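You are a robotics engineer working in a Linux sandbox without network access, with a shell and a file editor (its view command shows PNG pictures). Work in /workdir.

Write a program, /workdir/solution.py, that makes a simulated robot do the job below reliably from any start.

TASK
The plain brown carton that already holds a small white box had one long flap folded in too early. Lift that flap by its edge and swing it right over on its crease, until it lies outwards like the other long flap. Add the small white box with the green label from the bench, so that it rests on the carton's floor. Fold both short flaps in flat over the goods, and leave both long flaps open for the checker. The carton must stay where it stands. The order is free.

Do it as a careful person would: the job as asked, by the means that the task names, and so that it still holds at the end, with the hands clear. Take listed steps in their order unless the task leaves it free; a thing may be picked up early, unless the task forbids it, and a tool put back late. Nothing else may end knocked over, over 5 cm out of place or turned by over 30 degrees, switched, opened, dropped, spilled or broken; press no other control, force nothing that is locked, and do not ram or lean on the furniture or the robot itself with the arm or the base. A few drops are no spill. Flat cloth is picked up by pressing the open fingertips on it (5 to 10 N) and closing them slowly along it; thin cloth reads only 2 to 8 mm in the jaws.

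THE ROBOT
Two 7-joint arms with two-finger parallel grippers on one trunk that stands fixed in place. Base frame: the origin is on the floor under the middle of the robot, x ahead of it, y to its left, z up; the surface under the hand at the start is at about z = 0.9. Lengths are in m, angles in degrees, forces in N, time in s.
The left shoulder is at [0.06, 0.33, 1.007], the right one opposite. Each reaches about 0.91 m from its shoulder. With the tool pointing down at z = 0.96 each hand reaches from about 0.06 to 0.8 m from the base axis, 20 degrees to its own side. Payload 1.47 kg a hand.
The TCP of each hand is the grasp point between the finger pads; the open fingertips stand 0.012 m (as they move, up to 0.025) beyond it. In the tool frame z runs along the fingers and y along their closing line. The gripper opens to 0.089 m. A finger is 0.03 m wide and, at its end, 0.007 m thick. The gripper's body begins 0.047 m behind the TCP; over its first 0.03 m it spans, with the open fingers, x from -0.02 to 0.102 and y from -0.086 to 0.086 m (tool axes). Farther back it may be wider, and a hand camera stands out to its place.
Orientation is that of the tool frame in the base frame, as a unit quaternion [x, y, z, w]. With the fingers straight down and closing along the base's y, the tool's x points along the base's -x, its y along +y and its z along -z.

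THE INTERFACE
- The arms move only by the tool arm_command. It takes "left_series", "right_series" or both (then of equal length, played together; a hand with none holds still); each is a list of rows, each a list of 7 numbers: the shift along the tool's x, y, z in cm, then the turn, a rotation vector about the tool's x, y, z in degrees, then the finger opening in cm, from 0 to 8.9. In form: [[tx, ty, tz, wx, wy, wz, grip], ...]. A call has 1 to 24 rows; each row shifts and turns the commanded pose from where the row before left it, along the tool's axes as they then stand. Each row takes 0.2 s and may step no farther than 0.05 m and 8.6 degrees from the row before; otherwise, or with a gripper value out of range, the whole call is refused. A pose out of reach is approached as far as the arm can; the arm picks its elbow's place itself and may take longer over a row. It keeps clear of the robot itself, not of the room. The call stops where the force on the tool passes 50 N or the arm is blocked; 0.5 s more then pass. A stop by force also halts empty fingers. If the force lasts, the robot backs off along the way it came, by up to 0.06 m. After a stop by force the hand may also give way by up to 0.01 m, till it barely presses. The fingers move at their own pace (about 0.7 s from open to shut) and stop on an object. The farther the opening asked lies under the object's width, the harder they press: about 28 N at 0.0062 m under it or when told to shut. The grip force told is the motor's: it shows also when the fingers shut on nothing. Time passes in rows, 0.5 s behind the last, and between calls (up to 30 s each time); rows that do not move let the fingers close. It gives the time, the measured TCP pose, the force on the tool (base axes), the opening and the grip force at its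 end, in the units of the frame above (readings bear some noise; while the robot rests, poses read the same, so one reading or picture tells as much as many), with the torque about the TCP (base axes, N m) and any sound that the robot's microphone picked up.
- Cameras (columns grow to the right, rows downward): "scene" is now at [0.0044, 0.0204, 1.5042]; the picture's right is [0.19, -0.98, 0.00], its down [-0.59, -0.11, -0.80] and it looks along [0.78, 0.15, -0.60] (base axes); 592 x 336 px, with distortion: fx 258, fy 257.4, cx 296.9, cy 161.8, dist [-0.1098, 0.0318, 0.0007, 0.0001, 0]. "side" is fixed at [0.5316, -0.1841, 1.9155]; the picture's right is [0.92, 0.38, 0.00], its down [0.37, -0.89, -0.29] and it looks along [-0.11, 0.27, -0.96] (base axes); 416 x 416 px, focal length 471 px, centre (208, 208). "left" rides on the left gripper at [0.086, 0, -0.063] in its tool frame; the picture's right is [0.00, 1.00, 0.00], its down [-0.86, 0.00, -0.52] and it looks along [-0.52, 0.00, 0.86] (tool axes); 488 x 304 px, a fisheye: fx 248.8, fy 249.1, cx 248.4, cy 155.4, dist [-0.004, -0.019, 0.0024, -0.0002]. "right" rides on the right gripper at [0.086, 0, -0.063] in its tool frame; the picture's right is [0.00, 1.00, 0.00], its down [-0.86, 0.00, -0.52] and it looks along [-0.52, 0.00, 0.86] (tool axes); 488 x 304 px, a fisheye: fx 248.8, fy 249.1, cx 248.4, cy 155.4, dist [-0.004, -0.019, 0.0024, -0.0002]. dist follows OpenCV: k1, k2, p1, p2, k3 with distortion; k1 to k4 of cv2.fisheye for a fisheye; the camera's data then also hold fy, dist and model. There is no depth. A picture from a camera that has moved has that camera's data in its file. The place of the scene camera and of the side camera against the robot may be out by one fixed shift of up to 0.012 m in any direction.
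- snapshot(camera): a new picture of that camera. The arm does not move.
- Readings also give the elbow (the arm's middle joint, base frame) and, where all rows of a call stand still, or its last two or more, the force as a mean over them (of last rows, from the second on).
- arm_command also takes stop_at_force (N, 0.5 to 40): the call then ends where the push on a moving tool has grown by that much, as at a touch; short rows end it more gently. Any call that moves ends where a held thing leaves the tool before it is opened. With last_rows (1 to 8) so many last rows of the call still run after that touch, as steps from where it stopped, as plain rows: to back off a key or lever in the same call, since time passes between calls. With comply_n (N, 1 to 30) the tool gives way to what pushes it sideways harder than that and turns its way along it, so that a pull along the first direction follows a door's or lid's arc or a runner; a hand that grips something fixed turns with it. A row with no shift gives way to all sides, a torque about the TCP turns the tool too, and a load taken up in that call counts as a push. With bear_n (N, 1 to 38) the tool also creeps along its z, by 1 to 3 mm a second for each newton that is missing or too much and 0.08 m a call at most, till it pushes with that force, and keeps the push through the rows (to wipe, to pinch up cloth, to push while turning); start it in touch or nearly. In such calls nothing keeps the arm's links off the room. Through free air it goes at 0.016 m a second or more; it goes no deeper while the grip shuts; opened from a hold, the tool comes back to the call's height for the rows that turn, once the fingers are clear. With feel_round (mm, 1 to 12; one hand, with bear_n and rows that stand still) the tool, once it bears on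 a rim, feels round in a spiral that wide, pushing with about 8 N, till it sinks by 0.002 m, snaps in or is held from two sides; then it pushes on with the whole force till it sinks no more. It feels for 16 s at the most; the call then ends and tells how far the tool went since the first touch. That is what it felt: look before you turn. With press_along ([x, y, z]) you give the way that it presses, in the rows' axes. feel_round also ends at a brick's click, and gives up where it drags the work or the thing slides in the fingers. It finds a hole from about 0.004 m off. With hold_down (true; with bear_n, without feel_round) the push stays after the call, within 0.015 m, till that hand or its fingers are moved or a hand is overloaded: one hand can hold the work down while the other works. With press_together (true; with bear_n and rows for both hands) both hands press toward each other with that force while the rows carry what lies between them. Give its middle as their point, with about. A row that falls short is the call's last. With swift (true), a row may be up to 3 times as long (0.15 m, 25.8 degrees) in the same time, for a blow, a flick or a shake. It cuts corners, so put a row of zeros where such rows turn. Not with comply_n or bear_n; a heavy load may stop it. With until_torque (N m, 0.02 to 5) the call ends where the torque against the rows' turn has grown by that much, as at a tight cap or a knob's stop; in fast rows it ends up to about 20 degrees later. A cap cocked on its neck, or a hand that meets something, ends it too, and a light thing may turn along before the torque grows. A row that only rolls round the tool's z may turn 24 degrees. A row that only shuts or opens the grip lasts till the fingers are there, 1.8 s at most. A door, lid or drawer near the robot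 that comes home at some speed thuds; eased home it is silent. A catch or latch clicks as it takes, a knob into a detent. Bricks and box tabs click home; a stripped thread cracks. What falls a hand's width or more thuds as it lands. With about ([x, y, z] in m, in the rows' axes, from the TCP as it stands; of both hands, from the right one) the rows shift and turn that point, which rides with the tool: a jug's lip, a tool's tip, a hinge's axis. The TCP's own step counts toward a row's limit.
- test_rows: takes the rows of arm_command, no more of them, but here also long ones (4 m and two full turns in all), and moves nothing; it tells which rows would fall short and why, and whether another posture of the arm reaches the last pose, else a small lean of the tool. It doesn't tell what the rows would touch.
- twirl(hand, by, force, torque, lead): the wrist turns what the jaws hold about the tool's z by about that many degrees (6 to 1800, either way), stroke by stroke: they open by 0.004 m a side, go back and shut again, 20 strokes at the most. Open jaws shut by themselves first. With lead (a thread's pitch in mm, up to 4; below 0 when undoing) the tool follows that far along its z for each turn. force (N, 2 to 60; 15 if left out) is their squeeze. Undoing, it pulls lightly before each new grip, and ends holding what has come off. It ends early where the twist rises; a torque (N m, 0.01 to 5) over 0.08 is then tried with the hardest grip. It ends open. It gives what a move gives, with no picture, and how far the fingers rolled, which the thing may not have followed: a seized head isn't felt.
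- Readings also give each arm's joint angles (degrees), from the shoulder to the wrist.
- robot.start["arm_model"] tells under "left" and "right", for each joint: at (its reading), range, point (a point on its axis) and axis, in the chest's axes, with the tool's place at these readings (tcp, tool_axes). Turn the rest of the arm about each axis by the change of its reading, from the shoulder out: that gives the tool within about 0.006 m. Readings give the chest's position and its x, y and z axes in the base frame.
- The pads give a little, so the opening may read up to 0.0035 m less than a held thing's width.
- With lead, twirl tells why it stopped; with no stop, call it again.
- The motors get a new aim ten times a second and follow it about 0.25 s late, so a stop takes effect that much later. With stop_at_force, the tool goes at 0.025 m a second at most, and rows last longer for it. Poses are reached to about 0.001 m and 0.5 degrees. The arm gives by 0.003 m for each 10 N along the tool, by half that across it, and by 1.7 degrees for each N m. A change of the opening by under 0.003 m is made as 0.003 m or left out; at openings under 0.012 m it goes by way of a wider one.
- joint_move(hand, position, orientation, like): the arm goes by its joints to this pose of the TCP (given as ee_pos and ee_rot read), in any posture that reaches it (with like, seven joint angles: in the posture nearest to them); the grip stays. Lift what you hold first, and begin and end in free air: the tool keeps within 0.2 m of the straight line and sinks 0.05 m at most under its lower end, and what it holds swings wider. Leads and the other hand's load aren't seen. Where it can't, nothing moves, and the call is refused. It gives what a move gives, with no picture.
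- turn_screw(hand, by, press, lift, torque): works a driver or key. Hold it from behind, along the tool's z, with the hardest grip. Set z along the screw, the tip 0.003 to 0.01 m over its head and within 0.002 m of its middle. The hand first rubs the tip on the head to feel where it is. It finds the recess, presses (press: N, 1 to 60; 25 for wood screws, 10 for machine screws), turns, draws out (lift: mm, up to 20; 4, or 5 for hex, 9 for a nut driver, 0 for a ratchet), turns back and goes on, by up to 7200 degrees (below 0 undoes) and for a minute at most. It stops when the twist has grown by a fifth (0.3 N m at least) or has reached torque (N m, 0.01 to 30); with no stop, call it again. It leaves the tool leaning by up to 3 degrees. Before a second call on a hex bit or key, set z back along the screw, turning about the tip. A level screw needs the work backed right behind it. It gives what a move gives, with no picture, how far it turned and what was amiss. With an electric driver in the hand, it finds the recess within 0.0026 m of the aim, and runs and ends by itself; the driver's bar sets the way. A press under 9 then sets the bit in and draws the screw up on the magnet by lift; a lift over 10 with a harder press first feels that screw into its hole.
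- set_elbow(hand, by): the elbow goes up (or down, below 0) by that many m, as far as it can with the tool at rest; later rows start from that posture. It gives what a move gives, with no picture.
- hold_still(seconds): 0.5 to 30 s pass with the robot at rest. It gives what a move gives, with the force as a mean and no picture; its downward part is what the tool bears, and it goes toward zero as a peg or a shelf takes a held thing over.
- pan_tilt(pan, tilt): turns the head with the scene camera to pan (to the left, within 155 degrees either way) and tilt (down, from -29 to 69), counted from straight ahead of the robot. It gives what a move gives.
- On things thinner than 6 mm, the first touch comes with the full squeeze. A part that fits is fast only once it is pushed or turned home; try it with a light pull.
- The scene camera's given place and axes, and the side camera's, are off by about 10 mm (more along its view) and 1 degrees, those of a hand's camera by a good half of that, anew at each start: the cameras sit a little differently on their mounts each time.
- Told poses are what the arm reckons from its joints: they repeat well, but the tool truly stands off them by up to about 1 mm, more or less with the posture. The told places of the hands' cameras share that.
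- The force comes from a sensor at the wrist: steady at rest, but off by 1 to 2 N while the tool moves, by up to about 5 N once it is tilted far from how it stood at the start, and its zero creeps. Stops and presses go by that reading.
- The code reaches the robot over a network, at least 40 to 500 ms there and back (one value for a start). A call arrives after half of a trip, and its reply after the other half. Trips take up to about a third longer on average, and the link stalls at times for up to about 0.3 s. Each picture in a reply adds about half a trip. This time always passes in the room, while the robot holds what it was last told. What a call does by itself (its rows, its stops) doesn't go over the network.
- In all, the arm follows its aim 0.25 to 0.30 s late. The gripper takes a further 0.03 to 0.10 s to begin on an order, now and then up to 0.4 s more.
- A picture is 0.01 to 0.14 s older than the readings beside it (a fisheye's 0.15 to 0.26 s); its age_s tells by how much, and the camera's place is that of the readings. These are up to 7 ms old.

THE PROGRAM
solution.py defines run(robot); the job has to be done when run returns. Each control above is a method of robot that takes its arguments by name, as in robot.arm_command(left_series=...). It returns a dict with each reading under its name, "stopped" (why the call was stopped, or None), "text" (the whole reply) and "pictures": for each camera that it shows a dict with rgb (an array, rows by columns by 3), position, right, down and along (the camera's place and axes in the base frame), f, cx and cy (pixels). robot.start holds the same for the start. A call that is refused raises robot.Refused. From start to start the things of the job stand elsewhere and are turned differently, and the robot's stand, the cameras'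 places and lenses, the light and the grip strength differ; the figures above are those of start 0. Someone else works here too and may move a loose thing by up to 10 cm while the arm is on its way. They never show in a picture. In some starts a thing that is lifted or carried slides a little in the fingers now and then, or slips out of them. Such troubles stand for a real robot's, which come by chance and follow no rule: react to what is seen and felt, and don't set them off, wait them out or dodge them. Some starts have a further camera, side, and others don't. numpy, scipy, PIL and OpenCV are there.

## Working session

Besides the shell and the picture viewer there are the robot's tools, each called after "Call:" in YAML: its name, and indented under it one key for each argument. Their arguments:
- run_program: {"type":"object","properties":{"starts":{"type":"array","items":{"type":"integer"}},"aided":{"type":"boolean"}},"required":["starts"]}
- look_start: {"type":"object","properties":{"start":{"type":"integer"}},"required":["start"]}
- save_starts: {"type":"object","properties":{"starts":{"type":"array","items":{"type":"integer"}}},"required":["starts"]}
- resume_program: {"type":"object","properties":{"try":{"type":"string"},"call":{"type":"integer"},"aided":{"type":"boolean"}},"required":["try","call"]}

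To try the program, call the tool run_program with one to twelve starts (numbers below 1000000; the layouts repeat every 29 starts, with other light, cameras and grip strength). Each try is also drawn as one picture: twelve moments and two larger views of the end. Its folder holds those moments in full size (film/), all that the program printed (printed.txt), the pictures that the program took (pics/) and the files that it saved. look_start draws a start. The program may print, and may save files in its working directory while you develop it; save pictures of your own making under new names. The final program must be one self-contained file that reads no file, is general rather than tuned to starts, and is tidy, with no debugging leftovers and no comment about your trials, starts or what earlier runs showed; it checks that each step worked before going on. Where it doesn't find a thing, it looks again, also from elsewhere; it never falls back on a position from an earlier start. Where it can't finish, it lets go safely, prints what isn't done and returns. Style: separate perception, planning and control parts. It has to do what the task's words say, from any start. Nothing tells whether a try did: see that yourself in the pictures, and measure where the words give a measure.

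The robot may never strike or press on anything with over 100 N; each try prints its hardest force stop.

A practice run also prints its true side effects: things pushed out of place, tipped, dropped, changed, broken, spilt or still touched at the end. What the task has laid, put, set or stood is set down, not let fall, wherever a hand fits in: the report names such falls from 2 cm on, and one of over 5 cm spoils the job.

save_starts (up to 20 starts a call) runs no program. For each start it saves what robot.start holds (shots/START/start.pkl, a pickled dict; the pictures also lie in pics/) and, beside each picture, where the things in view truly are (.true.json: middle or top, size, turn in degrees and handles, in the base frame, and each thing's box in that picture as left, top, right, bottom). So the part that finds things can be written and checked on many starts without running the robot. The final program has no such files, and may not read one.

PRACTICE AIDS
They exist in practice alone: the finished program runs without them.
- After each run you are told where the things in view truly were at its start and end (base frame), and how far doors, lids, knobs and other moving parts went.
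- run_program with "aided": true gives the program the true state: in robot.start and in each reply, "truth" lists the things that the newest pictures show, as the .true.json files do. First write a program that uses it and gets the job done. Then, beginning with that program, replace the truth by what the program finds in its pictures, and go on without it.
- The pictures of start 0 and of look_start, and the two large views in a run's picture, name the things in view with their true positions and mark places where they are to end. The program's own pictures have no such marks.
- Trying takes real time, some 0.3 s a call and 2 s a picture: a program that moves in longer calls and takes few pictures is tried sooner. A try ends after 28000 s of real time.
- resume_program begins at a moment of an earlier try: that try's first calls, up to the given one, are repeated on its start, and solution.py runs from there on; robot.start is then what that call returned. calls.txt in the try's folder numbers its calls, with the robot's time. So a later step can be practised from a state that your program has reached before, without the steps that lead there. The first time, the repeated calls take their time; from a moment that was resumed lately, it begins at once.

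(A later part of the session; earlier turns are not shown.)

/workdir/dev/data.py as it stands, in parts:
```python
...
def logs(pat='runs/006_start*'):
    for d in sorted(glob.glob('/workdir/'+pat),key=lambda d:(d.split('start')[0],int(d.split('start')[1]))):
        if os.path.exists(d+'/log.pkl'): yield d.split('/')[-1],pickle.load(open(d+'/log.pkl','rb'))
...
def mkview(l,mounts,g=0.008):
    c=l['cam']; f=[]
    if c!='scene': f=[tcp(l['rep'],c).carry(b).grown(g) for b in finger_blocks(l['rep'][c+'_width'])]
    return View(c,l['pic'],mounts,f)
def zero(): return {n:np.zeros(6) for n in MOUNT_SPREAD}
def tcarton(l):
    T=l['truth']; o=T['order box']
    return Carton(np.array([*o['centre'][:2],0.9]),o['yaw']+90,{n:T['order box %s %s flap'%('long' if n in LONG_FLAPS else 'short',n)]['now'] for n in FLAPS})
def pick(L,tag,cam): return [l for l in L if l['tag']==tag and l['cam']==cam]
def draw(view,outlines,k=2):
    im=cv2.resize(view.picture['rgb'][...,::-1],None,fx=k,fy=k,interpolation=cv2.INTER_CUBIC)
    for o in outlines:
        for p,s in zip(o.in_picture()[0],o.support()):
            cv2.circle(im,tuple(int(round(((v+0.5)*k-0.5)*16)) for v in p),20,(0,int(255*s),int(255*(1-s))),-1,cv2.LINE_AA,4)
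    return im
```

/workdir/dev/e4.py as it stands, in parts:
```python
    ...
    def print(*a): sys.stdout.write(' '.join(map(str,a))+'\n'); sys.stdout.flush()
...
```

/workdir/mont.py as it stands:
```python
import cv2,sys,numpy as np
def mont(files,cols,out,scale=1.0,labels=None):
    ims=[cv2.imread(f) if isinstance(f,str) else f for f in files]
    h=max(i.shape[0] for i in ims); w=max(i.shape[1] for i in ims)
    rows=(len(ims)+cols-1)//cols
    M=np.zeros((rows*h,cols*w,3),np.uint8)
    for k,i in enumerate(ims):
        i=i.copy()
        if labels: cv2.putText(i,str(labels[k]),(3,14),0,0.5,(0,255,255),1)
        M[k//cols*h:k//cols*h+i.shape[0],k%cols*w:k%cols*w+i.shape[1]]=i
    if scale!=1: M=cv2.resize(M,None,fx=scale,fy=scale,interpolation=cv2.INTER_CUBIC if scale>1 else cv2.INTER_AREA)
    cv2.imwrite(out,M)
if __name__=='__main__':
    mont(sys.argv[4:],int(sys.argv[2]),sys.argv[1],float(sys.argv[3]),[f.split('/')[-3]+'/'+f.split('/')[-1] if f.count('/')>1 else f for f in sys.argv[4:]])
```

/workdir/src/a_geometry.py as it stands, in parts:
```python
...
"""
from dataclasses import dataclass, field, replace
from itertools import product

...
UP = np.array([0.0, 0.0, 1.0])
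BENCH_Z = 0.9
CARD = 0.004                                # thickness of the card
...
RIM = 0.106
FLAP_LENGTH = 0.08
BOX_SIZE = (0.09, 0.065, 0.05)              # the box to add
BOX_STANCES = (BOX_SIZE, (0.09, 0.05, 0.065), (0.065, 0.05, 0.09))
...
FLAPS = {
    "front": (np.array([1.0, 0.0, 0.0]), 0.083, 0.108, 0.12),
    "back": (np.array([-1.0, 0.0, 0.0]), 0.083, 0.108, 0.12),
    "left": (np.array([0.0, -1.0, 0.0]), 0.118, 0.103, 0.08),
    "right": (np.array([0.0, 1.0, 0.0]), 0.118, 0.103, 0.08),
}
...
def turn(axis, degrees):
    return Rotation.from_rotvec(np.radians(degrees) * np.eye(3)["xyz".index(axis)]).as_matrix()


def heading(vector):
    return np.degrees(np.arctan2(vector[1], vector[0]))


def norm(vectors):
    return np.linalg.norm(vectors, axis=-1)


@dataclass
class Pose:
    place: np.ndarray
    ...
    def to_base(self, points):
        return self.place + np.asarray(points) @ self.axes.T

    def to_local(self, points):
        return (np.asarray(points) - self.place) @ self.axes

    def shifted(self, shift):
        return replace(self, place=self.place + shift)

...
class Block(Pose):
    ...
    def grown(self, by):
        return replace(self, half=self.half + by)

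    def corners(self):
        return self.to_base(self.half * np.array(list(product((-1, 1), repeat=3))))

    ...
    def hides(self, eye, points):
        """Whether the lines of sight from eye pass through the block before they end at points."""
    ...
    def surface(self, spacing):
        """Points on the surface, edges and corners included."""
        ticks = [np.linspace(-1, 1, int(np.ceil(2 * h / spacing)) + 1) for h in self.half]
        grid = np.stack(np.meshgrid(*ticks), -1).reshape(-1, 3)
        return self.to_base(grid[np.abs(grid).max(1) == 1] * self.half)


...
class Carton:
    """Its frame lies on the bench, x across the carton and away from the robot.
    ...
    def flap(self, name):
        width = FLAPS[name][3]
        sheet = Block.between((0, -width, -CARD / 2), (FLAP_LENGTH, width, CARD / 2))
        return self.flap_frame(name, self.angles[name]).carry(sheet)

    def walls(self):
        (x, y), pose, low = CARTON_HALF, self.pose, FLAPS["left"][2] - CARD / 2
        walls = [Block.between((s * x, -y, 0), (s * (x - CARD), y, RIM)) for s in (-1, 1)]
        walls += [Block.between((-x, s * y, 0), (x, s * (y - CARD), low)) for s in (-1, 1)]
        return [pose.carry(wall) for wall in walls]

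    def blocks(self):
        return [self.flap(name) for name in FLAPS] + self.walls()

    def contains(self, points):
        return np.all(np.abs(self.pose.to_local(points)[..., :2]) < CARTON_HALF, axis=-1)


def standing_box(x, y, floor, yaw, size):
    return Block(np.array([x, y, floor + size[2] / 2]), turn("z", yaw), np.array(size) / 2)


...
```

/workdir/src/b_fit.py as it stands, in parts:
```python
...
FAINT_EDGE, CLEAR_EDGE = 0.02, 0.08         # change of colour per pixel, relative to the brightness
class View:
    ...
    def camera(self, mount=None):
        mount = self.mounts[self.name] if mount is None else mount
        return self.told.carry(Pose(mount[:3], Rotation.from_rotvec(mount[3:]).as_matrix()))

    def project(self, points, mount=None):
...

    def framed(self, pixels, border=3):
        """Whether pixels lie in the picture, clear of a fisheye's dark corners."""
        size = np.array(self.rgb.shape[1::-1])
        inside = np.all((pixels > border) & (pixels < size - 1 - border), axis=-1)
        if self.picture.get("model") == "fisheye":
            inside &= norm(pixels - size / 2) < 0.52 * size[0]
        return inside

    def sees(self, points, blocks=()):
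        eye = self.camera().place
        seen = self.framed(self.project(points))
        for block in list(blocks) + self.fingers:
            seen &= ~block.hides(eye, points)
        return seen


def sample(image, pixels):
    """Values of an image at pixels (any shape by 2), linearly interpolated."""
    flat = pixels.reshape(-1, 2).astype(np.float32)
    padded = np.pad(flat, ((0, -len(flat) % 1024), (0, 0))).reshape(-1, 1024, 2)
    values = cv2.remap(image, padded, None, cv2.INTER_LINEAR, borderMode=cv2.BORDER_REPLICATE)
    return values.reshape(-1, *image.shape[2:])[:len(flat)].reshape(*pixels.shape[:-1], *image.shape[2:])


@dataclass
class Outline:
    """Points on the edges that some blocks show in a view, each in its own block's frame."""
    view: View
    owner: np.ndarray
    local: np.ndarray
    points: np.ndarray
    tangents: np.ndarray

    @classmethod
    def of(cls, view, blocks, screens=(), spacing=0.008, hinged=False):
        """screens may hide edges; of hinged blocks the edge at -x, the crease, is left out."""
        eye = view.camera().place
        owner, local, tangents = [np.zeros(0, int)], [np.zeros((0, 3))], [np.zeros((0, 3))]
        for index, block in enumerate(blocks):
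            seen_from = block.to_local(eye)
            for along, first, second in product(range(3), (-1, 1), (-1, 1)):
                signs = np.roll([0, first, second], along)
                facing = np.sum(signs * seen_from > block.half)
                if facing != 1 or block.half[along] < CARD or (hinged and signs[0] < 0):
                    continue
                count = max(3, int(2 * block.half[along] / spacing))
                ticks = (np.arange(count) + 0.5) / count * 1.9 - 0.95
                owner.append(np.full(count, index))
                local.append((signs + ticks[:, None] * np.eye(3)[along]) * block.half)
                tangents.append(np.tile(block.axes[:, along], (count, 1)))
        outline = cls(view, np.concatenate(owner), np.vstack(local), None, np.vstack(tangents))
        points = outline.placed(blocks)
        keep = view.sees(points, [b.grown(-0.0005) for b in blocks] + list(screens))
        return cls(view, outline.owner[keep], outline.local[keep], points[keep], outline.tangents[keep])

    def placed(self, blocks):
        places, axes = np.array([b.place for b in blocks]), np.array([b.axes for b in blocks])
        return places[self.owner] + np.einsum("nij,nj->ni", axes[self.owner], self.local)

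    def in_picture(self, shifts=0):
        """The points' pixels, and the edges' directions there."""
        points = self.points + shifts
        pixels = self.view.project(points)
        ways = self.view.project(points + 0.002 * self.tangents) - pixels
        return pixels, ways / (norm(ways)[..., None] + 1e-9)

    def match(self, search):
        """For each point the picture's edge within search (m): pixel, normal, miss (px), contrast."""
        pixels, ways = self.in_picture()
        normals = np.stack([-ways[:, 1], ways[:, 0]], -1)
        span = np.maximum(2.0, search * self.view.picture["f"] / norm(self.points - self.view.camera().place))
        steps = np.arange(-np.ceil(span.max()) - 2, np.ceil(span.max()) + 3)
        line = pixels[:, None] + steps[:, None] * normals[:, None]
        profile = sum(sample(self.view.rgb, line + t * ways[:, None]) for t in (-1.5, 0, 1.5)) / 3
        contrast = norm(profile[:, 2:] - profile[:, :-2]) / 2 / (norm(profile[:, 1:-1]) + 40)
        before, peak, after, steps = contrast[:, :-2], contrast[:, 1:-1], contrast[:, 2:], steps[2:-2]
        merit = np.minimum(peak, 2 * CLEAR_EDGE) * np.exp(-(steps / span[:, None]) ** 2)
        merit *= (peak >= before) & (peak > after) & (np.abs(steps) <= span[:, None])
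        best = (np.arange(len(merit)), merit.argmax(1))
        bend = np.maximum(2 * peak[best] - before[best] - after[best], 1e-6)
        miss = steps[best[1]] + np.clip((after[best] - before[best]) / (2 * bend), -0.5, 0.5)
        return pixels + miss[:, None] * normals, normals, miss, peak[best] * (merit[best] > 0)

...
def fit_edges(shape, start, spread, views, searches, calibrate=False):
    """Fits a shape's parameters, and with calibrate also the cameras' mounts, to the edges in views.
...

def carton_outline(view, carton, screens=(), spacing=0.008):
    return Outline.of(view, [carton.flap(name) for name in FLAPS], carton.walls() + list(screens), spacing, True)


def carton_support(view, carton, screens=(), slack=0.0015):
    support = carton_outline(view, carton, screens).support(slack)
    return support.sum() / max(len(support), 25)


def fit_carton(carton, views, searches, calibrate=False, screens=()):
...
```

```bash
cd /workdir; sed -i 's/0.108, 0.12)/0.108, 0.1185)/; s/0.103, 0.08)/0.103, 0.0783)/; s/^FLAP_LENGTH = 0.08$/FLAP_LENGTH = 0.0808/' src/a_geometry.py
cat > dev/t2.py <<'E'
from data import *
for sets in ([('survey','scene'),('survey','left'),('survey','right'),('viewA','right'),('flip','right')],[('survey','scene'),('survey','left'),('survey','right'),('flip','right')]):
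  rng=np.random.default_rng(0); E=[]
  for name,L in logs():
    m=zero(); ls=[pick(L,*k)[0] for k in sets]
    V=[mkview(l,m,0.005) for l in ls]; T=tcarton(ls[0]); t=time.time()
    c=replace(T,place=T.place+[*rng.normal(0,0.005,2),0],yaw=rng.normal(0,2))
    c=fit_carton(c,V,(0.025,0.02,0.015,0.01,0.007,0.005,0.003,0.003),True)
    E.append([*(c.place-T.place)*1000,c.yaw,*[c.angles[n]-T.angles[n] for n in FLAPS],min(carton_support(v,c) for v in V)])
  E=np.array(E); print(E.mean(0),'\n',E.std(0),'\n',np.abs(E).max(0),'\n',E[:,:3].T)
E
python3 dev/t2.py
```

```text
[-0.824  0.061 -0.333  0.063  0.72  -0.474  0.12  -0.511  0.896] 
 [1.679 1.071 1.977 0.211 0.305 0.159 0.523 0.662 0.028] 
 [6.211 2.717 3.634 0.437 1.345 0.76  0.984 1.79  0.927] 
 [[-1.309  0.303 -0.356 -0.301 -0.565 -0.643 -0.424  0.364  0.056 -0.445 -6.211 -0.358]
 [ 1.457 -0.644  0.142  0.325  0.998  0.965 -0.061  0.038  1.155 -0.283 -2.717 -0.641]
 [-0.457  0.781 -1.007 -1.292  2.088 -2.018  0.453 -3.634  0.699  2.821 -3.611  1.183]]
[-0.576 -0.275 -0.417  0.135  0.533 -0.4    0.182 -0.577  0.9  ] 
 [0.746 1.555 2.093 0.288 0.373 0.19  0.556 0.396 0.026] 
 [2.407 4.772 4.194 0.591 1.025 0.859 1.084 1.405 0.93 ] 
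 [[-1.61  -0.549 -0.578 -0.582 -0.169 -0.453 -0.033  0.724 -0.51  -0.388 -2.407 -0.361]
 [ 1.393 -0.254 -0.313  0.478  0.666  1.072 -0.749 -0.316  1.107 -0.684 -4.772 -0.934]
 [-0.128  1.322 -1.144 -0.947  1.722 -2.086 -0.171 -4.024  0.696  2.775 -4.194  1.173]]
```

```bash
cd /workdir; grep -E "^(viewA|flip|calib)" runs/006_start22/out.txt | cut -c1-200; cat > dev/t4.py <<'E'
from data import *
for name,L in logs():
    out=[]
    for k in [('survey','right'),('viewA','right'),('flip','right'),('opened','right'),('survey','left'),('calib','left')]:
        l=pick(L,*k)[0]; m=zero(); v=mkview(l,m,0.005); T=tcarton(l)
        fit_edges(lambda x:([T.flap(n) for n in FLAPS],dict(screens=T.walls(),hinged=True)),np.zeros(1),[1.],[v],(0.025,0.02,0.015,0.01,0.007,0.005,0.003,0.003),True)
        if name[-2:] in('22','t1'): print(name,k,(m[k[1]]*1000).round(1),round(carton_support(v,T),2),l['pic']['age_s'])
E
python3 dev/t4.py
```

```text
viewA t 6.1 p [ 0.447  -0.1547  1.2557] F [0.1, 0.0, 0.2] w 0.0 flaps [21.6, 180.5, 125.0, 125.0] box [0.63, -0.03, 0.953] -90.0 0 J [31.2, 32.5, -50.9, 21.3, 44.4, 146.2, -150.4]
flip t 8.9 p [ 0.4646 -0.1405  1.2499] F [0.2, 0.1, 0.0] w 0.0 flaps [21.6, 180.5, 125.0, 125.0] box [0.63, -0.03, 0.953] -90.0 0 J [49.9, 23.3, -59.7, 45.2, 37.3, 130.4, -122.3]
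calib t 28.2 p [0.4992 0.1503 1.2561] F [-0.1, 0.3, 0.1] w 0.0 flaps [162.7, 180.6, 125.0, 125.0] box [0.63, -0.03, 0.953] -90.0 0 J [21.8, 32.8, -33.5, 20.4, 40.9, 135.4, -109.3]
calib t 28.2 clips [0.499, 0.203, 0.925] 76.0 0 rel [-0.1249  0.034   0.3093] w 0.0 F [-0.1, 0.3, 0.1] 22.7 []
006_start1 ('survey', 'right') [ 1.   6.7  2.3 -5.4 -1.  12.4] 0.97 0.184
006_start1 ('viewA', 'right') [ 0.6  7.5  2.5 -3.9 -2.  13.4] 0.95 0.173
006_start1 ('flip', 'right') [ 1.8  3.   1.8 -9.3  1.  15.6] 0.92 0.156
006_start1 ('opened', 'right') [  2.9   3.9   2.1 -10.9  -0.3  15.2] 0.94 0.167
006_start1 ('survey', 'left') [-1.2  3.  -1.7  0.1 -7.7  5. ] 0.93 0.245
006_start1 ('calib', 'left') [-2.3  0.  -1.  -0.3 -7.6  2. ] 0.96 0.226
006_start22 ('survey', 'right') [  2.4   1.7  -6.   -8.8   2.1 -11.6] 0.89 0.238
006_start22 ('viewA', 'right') [ 0.4  1.7 -4.8 -6.5  0.6 -8.7] 0.93 0.213
006_start22 ('flip', 'right') [  3.    0.8  -6.9  -6.2   1.7 -16.2] 0.96 0.228
006_start22 ('opened', 'right') [ 4.2  1.9 -6.1 -6.4 -0.1 -9.9] 0.95 0.228
006_start22 ('survey', 'left') [ 2.7  1.8 -8.2  0.8 -1.7  0.2] 0.9 0.207
006_start22 ('calib', 'left') [-0.2  0.4 -7.9  0.4  3.1 -3.6] 0.95 0.219
```

```bash
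cd /workdir; cat >> dev/data.py <<'E'
import json
def shots(rng=range(40)):
    for s in rng:
        d=pickle.load(open(f'/workdir/shots/{s}/start.pkl','rb')); th={}
        for f in glob.glob(f'/workdir/shots/{s}/pics/*.true.json'):
            for t in json.load(open(f))['things']: th[t['name']]=t
        yield s,[dict(tag='start',cam=c,pic=d['pictures'][c],rep=d,truth=th) for c in('scene','left','right')]
def tbox(l,name='box of cable clips'):
    t=l['truth'][name]; return Block(np.array(t['centre']),turn('z',t['yaw']),np.array(t['size'])/2)
E
cat > dev/t5.py <<'E'
from data import *
def chroma(c): c=np.log(np.asarray(c)+8); return np.array([c[...,0]-c[...,2],c[...,0]-c[...,1],c[...,1]]).T
R={k:[] for k in('bench','box','flap','boxrel','flaprel','boxside')}
for s,L in shots():
    for l in L:
        v=mkview(l,zero()); T=tcarton(l); b=tbox(l)
        P=np.array([[T.place[0]+x,T.place[1]+y,0.9] for x in np.arange(-0.26,-0.1,0.02) for y in np.arange(-0.2,0.5,0.02)])
        P=P[v.sees(P,T.blocks()+[b.grown(0.02)])]
        if len(P)<30: continue
        be=np.median(chroma(sample(v.rgb,v.project(P))),0); R['bench'].append(be)
        for k,p in(('box',b.place+[0,0,0.025]),('flap',T.flap('front').place)):
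            if v.sees(p[None])[0]:
                c=chroma(sample(v.rgb,v.project(p[None])))[0]; R[k].append(c); R[k+'rel'].append(c-be)
for k,a in R.items():
    if a: print(k,len(a),'\n',np.percentile(a,[0,5,50,95,100],axis=0).T.round(2))
for name,L in list(logs())[:3]:
    print(name,[ (l['tag'],chroma(sample(mkview(l,zero()).rgb,mkview(l,zero()).project((tbox(l).place+[0,0,0.025])[None])))[0].round(2).tolist()) for l in L if l['cam']=='left' and l['tag'] in('survey','hover','down','over','placed')])
E
python3 dev/t5.py
```

```text
bench 119 
 [[0.49 0.56 0.67 0.8  0.82]
 [0.12 0.19 0.24 0.29 0.33]
 [4.8  4.91 5.06 5.23 5.37]]
box 111 
 [[-0.02  0.08  0.18  0.28  0.33]
 [-0.04  0.03  0.09  0.14  0.18]
 [ 4.72  4.88  5.15  5.36  5.45]]
flap 116 
 [[0.36 0.45 0.55 0.67 0.69]
 [0.13 0.19 0.26 0.31 0.32]
 [4.48 4.56 4.76 4.91 5.04]]
boxrel 111 
 [[-0.59 -0.53 -0.5  -0.45 -0.38]
 [-0.19 -0.17 -0.16 -0.14 -0.1 ]
 [-0.18 -0.1   0.09  0.23  0.25]]
flaprel 116 
 [[-0.2  -0.14 -0.12 -0.09 -0.07]
 [-0.01  0.    0.02  0.03  0.03]
 [-0.42 -0.37 -0.32 -0.26 -0.25]]
006_start1 [('survey', [0.20000000298023224, 0.11999999731779099, 5.0]), ('hover', [0.20999999344348907, 0.11999999731779099, 5.03000020980835]), ('down', [0.1899999976158142, 0.10999999940395355, 4.730000019073486]), ('over', [0.20000000298023224, 0.11999999731779099, 4.650000095367432]), ('placed', [0.2800000011920929, 0.15000000596046448, 4.550000190734863])]
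006_start2 [('survey', [0.1899999976158142, 0.10000000149011612, 5.190000057220459]), ('hover', [0.18000000715255737, 0.10999999940395355, 5.03000020980835]), ('down', [0.1599999964237213, 0.09000000357627869, 4.849999904632568]), ('over', [0.14000000059604645, 0.07999999821186066, 4.75]), ('placed', [0.0, -0.029999999329447746, 5.119999885559082])]
006_start3 [('survey', [0.23999999463558197, 0.10000000149011612, 5.21999979019165]), ('hover', [0.20999999344348907, 0.07999999821186066, 5.150000095367432]), ('down', [0.25, 0.09000000357627869, 4.929999828338623]), ('hover', [0.2199999988079071, 0.07999999821186066, 5.150000095367432]), ('down', [0.18000000715255737, 0.05999999865889549, 4.809999942779541]), ('over', [0.20999999344348907, 0.07999999821186066, 4.789999961853027]), ('placed', [0.2800000011920929, 0.10999999940395355, 4.889999866485596])]
```

```bash
cd /workdir; python3 - <<'E'
s=open('src/b_fit.py').read()
old=s[s.index("        eye = view.camera().place\n        owner, local"):s.index("    def placed(self, blocks):")]
new='''        eye = view.camera().place
        parts = []
        for index, block in enumerate(blocks):
            local, ways, signs = edge_points(block, spacing)
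            keep = on_silhouette(block, signs, eye) & ~(hinged & (signs[:, 0] < 0))
            parts.append((np.full(keep.sum(), index), local[keep], block.to_base(local[keep]),
                          ways[keep] @ block.axes.T))
        owner, local, points, tangents = (np.concatenate(part) for part in zip(*parts))
        keep = view.sees(points, [block.grown(-0.0005) for block in blocks] + list(screens))
        return cls(view, owner[keep], local[keep], points[keep], tangents[keep])

'''
s=s.replace(old,new)
s=s.replace('''@dataclass
class Outline:''','''def edge_points(block, spacing):
    """Points on a block's edges in its own frame, the edges' directions, and the faces that meet there."""
    local, ways, signs = [], [], []
    for along, first, second in product(np.flatnonzero(block.half > CARD), (-1, 1), (-1, 1)):
        count = max(2, int(2 * block.half[along] / spacing))
        ticks = ((np.arange(count) + 0.5) / count * 2 - 1) * 0.95
        way, sign = np.zeros((count, 3)), np.zeros((count, 3))
        way[:, along], sign[:, (along + 1) % 3], sign[:, (along + 2) % 3] = 1, first, second
        local.append((sign + ticks[:, None] * way) * block.half)
        ways.append(way)
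        signs.append(sign)
    return np.vstack(local), np.vstack(ways), np.vstack(signs)


def on_silhouette(block, signs, eyes):
    """An edge is on the silhouette where just one of its two faces is turned to the eye."""
    return np.sum(signs * block.to_local(eyes)[..., None, :] > block.half, axis=-1) == 1


@dataclass
class Outline:''')
old=s[s.index("    def in_picture(self, shifts=0):"):s.index("    def match(self, search):")]
s=s.replace(old,'').replace("pixels, ways = self.in_picture()","pixels, ways = self.view.project_edges(self.points, self.tangents)")
s=s.replace('''    def framed(self''','''    def project_edges(self, points, tangents):
        """The points' pixels, and the edges' directions there."""
        pixels = self.project(points)
        ways = self.project(points + 0.002 * tangents) - pixels
        return pixels, ways / (norm(ways)[..., None] + 1e-9)

    def framed(self''')
s=s.replace('''            seen &= ~block.hides(eye, points)
        return seen
''','''            seen &= ~block.hides(eye, points)
        return seen

    @cached_property
    def colours(self):
        """Masks of the colours that matter, judged against the bench's wood in the same picture."""
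        red, green, blue = np.moveaxis(np.log(self.rgb + 8), -1, 0)
        tone = np.stack([red - blue, red - green, green], -1)
        woody = tone[(np.abs(tone[..., 0] - 0.7) < 0.3) & (np.abs(tone[..., 1] - 0.23) < 0.16)]
        if len(woody) < 500:
            woody = np.array([[0.67, 0.24, 5.0]])
        wood = np.median(woody[woody[:, 2] >= np.percentile(woody[:, 2], 50)], axis=0)
        warmth, redness, light = np.moveaxis(tone - wood, -1, 0)
        masks = {"wood": (warmth > -0.2) & (warmth < 0.35) & (np.abs(redness - 0.02) < 0.11) & (light > -0.8),
                 "card": (np.abs(warmth + 0.07) < 0.22) & (np.abs(redness - 0.02) < 0.1) & (light < -0.15),
                 "white": (np.abs(warmth + 0.52) < 0.26) & (np.abs(redness + 0.17) < 0.14) & (light > -1.1),
                 "green": (redness < -0.4) & (warmth - redness < -0.25) & (warmth - redness > -0.55)}
        return {name: mask.astype(np.float32) for name, mask in masks.items()}

    @cached_property
    def edge_field(self):
        """The blurred direction of edges, as cosine and sine of twice their angle."""
        level = norm(self.rgb)[..., None] + 40
        down, right = (part / level for part in np.gradient(self.rgb, axis=(0, 1)))
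        field = np.stack([np.sum(down * down - right * right, -1), -2 * np.sum(down * right, -1)], -1)
        field /= norm(field)[..., None] + (2 * FAINT_EDGE) ** 2
        return cv2.GaussianBlur(field.astype(np.float32), (0, 0), 2.0)

    def shows(self, colour, points):
        return sample(self.colours[colour], self.project(points))

    def sweep(self, blocks, shifts, spacing):
        """For each shift of the blocks, roughly how well their silhouettes lie on edges."""
        total, count = np.zeros(len(shifts)), np.zeros(len(shifts))
        for block in blocks:
            local, ways, signs = edge_points(block, spacing)
            rows, columns = np.nonzero(on_silhouette(block, signs, self.camera().place - shifts))
            pixels, ways = self.project_edges(block.to_base(local)[columns] + shifts[rows],
                                              (ways @ block.axes.T)[columns])
            doubled = np.stack([ways[:, 0] ** 2 - ways[:, 1] ** 2, 2 * ways[:, 0] * ways[:, 1]], -1)
            total += np.bincount(rows, np.sum(sample(self.edge_field, pixels) * doubled, -1)
                                 * self.framed(pixels), len(shifts))
            count += np.bincount(rows, minlength=len(shifts))
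        return total / np.maximum(count, 1)
''')
s=s.replace('''    flat = pixels.reshape(-1, 2).astype(np.float32)
    padded = np.pad(flat, ((0, -len(flat) % 1024), (0, 0))).reshape(-1, 1024, 2)''','''    flat = pixels.reshape(-1, 2).astype(np.float32)
    padded = np.pad(flat, ((0, 1024 - len(flat) % 1024), (0, 0))).reshape(-1, 1024, 2)''')
s=s[:s.index("def carton_outline(")].rstrip()+"\n"
open('src/b_fit.py','w').write(s)
a=open('src/a_geometry.py').read().replace("from itertools import product","from functools import cached_property\nfrom itertools import product").replace("dataclass, field, replace","dataclass, replace")
open('src/a_geometry.py','w').write(a)
d=open('dev/data.py').read().replace("o.in_picture()[0]","view.project(o.points)")
open('dev/data.py','w').write(d)
E
cat > src/c_find.py <<'E'


WIDE_SEARCH = (0.025, 0.02, 0.015, 0.01, 0.007, 0.005, 0.003, 0.003)
NEAR_SEARCH = (0.008, 0.005, 0.003, 0.003)


def grid(xs, ys, step, z=0.0):
    """Points on a level rectangle."""
    x, y = np.meshgrid(np.arange(xs[0], xs[1], step), np.arange(ys[0], ys[1], step), indexing="ij")
    return np.stack([x, y, np.full_like(x, z)], -1)


def distinct(scored, count, apart):
    """The best things of a list of (score, thing), each more than apart from the better ones."""
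    kept = []
    for _, thing in sorted(scored, key=lambda pair: -pair[0]):
        if len(kept) < count and all(norm(thing.place - other.place) > apart for other in kept):
            kept.append(thing)
    return kept


def carton_outline(view, carton, screens=()):
    return Outline.of(view, [carton.flap(name) for name in FLAPS], carton.walls() + list(screens), hinged=True)


def carton_support(views, carton, screens=()):
    """From 0 to 1, how well the views bear the carton out."""
    support = np.concatenate([carton_outline(view, carton, screens).support() for view in views])
    return support.sum() / max(len(support), 40)


def fit_carton(carton, views, searches, calibrate=False, screens=()):
    def unpack(values):
        return Carton(np.array([values[0], values[1], BENCH_Z]), values[2], dict(zip(FLAPS, values[3:])))

    def shape(values):
        moved = unpack(values)
        return [moved.flap(name) for name in FLAPS], dict(screens=moved.walls() + list(screens), hinged=True)

    start = np.array([*carton.place[:2], carton.yaw] + [carton.angles[name] for name in FLAPS])
    return unpack(fit_edges(shape, start, [0.02, 0.02, 5, 4, 4, 4, 4], views, searches, calibrate))


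def read_flaps(carton, views, screens=()):
    """The carton with each flap at the angle whose edges the views show best."""
    for name in FLAPS:
        others = [carton.flap(other) for other in FLAPS if other != name] + carton.walls() + list(screens)

        def merit(angle):
            flap = replace(carton, angles={name: angle}).flap(name)
            return sum(np.sum(Outline.of(view, [flap], others, 0.012, hinged=True).support(0.002) - 0.45)
                       for view in views)

        best = max([carton.angles[name], *np.arange(0, 191, 3.0)], key=merit)
        carton = replace(carton, angles={**carton.angles, name: best})
    return carton


def find_carton(views, angle_sets):
    """Searches the bench for a carton whose flaps stand about as in one of angle_sets."""
    places = grid((0.3, 0.85), (-0.55, 0.55), 0.012).reshape(-1, 3)
    scored = []
    for yaw, angles in product(np.arange(-42, 43, 7.0), angle_sets):
        carton = Carton(BENCH_Z * UP, yaw, angles)
        flaps = [carton.flap(name) for name in FLAPS]
        spots = np.vstack([flap.to_base([(0, s * 0.7 * flap.half[1], 0) for s in (-1, 0, 1)]) for flap in flaps])
        brown = sum(view.shows("card", places[:, None] + spots).mean(1) for view in views)
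        likely = np.argsort(-brown)[:200]
        scores = brown[likely] * sum(view.sweep(flaps, places[likely], 0.03) for view in views)
        scored += [(scores[k], replace(carton, place=carton.place + places[likely[k]]))
                   for k in np.argsort(-scores)[:3]]
    mounts, results = views[0].mounts, []
    before = dict(mounts)
    for guess in distinct(scored, 4, 0.02):
        carton = fit_carton(guess, views, WIDE_SEARCH, calibrate=True)
        results.append((carton_support(views, carton), carton))
        mounts.update(before)
    return max(results, key=lambda pair: pair[0])


def fit_box(box, views, searches, screens=(), loose=False):
    """A box standing level at a known height, or if loose in any pose near the given one."""
    def unpack(values):
        return replace(box, place=box.place + values[:3], axes=Rotation.from_rotvec(values[3:]).as_matrix() @ box.axes)

    spread = [0.02, 0.02, 0.01, 0.15, 0.15, 0.15] if loose else [0.02, 0.02, 1e-4, 1e-4, 1e-4, 0.2]
    return unpack(fit_edges(lambda values: ([unpack(values)], dict(screens=screens, spacing=0.005)),
                            np.zeros(6), spread, views, searches))


def box_support(views, box, screens=()):
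    """From 0 to 1, how well the views bear out a white box: its outline and its colour."""
    edges, white = [], []
    skin = box.grown(-0.006).surface(0.012)
    for view in views:
        edges.append(Outline.of(view, [box], screens, 0.005).support())
        seen = skin[view.sees(skin, screens)]
        white.append(np.maximum(view.shows("white", seen), view.shows("green", seen)))
    edges, white = np.concatenate(edges), np.concatenate(white)
    return edges.sum() / max(len(edges), 30) * min(1.0, white.sum() / max(len(white), 1) / 0.85)


def find_box(views, places, sizes, screens=(), loose=False):
    """Searches for a white box that stands on one of places: its support, and the box."""
    scored = []
    for size in sizes:
        top = places + (size[2] - 0.01) * UP
        seen = np.array([view.sees(top, screens) for view in views])
        white = np.array([view.shows("white", top) for view in views])
        likely = places[(seen * (white - 0.4)).sum(0) > 0.3]
        for yaw in np.arange(0, 180, 12.0) if len(likely) else ():
            box = standing_box(0, 0, 0, yaw, size)
            spots = box.grown(-0.01).corners()
            scores = sum(view.sweep([box], likely, 0.02) * view.shows("white", likely[:, None] + spots).mean(1)
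                         for view in views)
            scored += [(scores[k], box.shifted(likely[k])) for k in np.argsort(-scores)[:6]]
    guesses = [box for size in sizes for box in
               distinct([pair for pair in scored if np.allclose(2 * pair[1].half, size)], 4, 0.012)]
    boxes = [fit_box(box, views, (0.012,) + NEAR_SEARCH, screens, loose) for box in guesses]
    return max([(box_support(views, box, screens), box) for box in boxes] + [(0.0, None)], key=lambda pair: pair[0])
E
cat > dev/t6.py <<'E'
from data import *
SETS=[dict(front=180,back=20,left=125,right=125),dict(front=20,back=180,left=125,right=125)]
for s,L in shots():
    m=zero(); V=[mkview(l,m) for l in L]; T=tcarton(L[0]); t=time.time()
    sup,c=find_carton(V,SETS); t1=time.time()-t
    c=fit_carton(c,V,WIDE_SEARCH,True); t=time.time()
    P=grid((0.15,0.8),(-0.6,0.7),0.01,0.9).reshape(-1,3); P=P[~c.contains(P)]
    bs,b=find_box(V,P,BOX_STANCES,c.blocks()); B=tbox(L[0])
    print(s,'%.2f'%sup,((c.place-T.place)*1000)[:2].round(),'%.1f'%c.yaw,'%.1fs | %.2f'%(t1,bs),((b.place-B.place)*1000).round(),'%.1f'%((heading(b.axes[:,0])-heading(B.axes[:,0])+90)%180-90),'%.1fs'%(time.time()-t))
E
python3 dev/t6.py
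```

```text
0 0.87 [-6. -7.] -0.4 2.2s | 0.90 [-2. -5. -0.] 0.3 1.9s
1 0.92 [-4.  3.] 0.4 2.1s | 0.75 [-6.  1. -0.] 0.6 1.4s
2 0.86 [-1. -2.] 0.4 2.1s | 0.73 [-4.  2. -0.] -1.0 1.6s
3 0.89 [-0. -1.] -0.1 2.2s | 0.85 [-0. -2.  0.] 1.4 1.5s
4 0.94 [-1. -0.] 0.2 2.2s | 0.90 [-4. -0. -0.] -0.7 2.5s
5 0.91 [-0.  1.] 0.0 2.2s | 0.89 [-1.  1. -0.] 0.6 1.7s
6 0.85 [-0. -0.] 0.2 1.7s | 0.57 [ 0.  7. -0.] 0.6 1.9s
7 0.93 [ 1. -1.] -0.2 2.2s | 0.83 [ 2. -0. -0.] 0.0 2.4s
8 0.89 [-2. -0.] 0.1 2.2s | 0.66 [ 418. -174.   -0.] -87.6 1.4s
9 0.93 [ 6. -2.] -0.5 2.2s | 0.90 [ 7. -2. -0.] -0.1 1.4s
10 0.93 [-1. -4.] 0.1 2.5s | 0.85 [-1. -1. -0.] 1.2 1.9s
11 0.89 [-1. -1.] -0.4 1.7s | 0.86 [ 2.  2. -0.] -0.9 1.0s
12 0.93 [-3. -2.] 0.5 1.9s | 0.81 [-7. -3. -0.] 0.2 1.4s
13 0.92 [-2. -3.] -0.3 2.0s | 0.88 [-2. -1. -0.] -0.2 0.9s
14 0.76 [-9. -2.] 0.3 2.2s | 0.49 [-13.   3.   0.] 0.5 1.4s
15 0.92 [-4. -2.] -0.4 2.1s | 0.85 [-3. -1. -0.] 1.4 1.5s
16 0.88 [-7. -2.] -0.3 1.5s | 0.92 [-7. -1. -0.] -1.0 1.2s
17 0.94 [ 2. -5.] -0.1 2.1s | 0.88 [ 3. -4. -0.] -0.7 1.3s
18 0.90 [-4. -3.] 0.6 2.2s | 0.86 [-5. -3. -0.] 1.7 1.8s
19 0.89 [-3. -2.] 0.5 2.3s | 0.83 [-6. -2. -0.] -0.5 1.3s
20 0.90 [2. 2.] -0.2 1.6s | 0.95 [ 3.  6. -0.] 0.8 1.2s
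21 0.93 [4. 1.] -0.1 1.5s | 0.83 [ 6.  3. -0.] 0.3 1.0s
22 0.90 [ 3. -4.] -0.3 1.5s | 0.88 [ 5. -4. -0.] -1.4 1.3s
23 0.92 [-3. -1.] -0.2 2.6s | 0.90 [-2.  0. -0.] -0.3 1.8s
24 0.90 [ 2. -1.] -0.2 2.7s | 0.92 [ 3. -1.  0.] 0.2 2.5s
25 0.89 [ 3. -3.] -0.1 1.9s | 0.78 [ 3. -2. -0.] 0.3 1.3s
26 0.89 [-2.  1.] -0.3 2.0s | 0.79 [1. 4. 0.] 0.7 1.5s
27 0.87 [-1. -4.] -0.3 1.7s | 0.87 [ 2. -2. -0.] -0.3 0.9s
28 0.91 [1. 0.] -0.2 1.8s | 0.81 [ 3.  1. -0.] 0.7 2.5s
29 0.90 [-2.  1.] -0.1 1.8s | 0.91 [-2.  4. -0.] 0.8 1.6s
30 0.91 [-3. -5.] -0.4 1.9s | 0.66 [-3. -1.  0.] -0.3 1.6s
31 0.89 [-0.  1.] 0.3 2.0s | 0.69 [0. 8. 0.] -0.2 1.3s
32 0.90 [-1.  1.] 0.1 1.5s | 0.85 [-1. -0. -0.] -0.1 1.0s
33 0.92 [-2.  1.] 0.1 1.5s | 0.83 [-1.  4. -0.] 0.0 1.2s
34 0.89 [-5. -2.] 0.2 2.0s | 0.81 [-5. -3. -0.] 1.3 1.3s
35 0.90 [-1. -3.] -0.2 2.3s | 0.92 [ 1. -2.  0.] -1.6 2.0s
36 0.93 [ 0. -3.] -0.2 2.1s | 0.88 [ 1. -3. -0.] 0.5 2.0s
37 0.90 [-2. -3.] -0.0 2.7s | 0.70 [ 441. -161.   -0.] 88.6 1.6s
38 0.91 [ 1. -4.] -0.3 2.3s | 0.85 [ 4. -3. -0.] -0.5 1.3s
39 0.91 [-11.   1.] -0.4 1.9s | 0.76 [-5.  7.  0.] 0.0 1.5s
```

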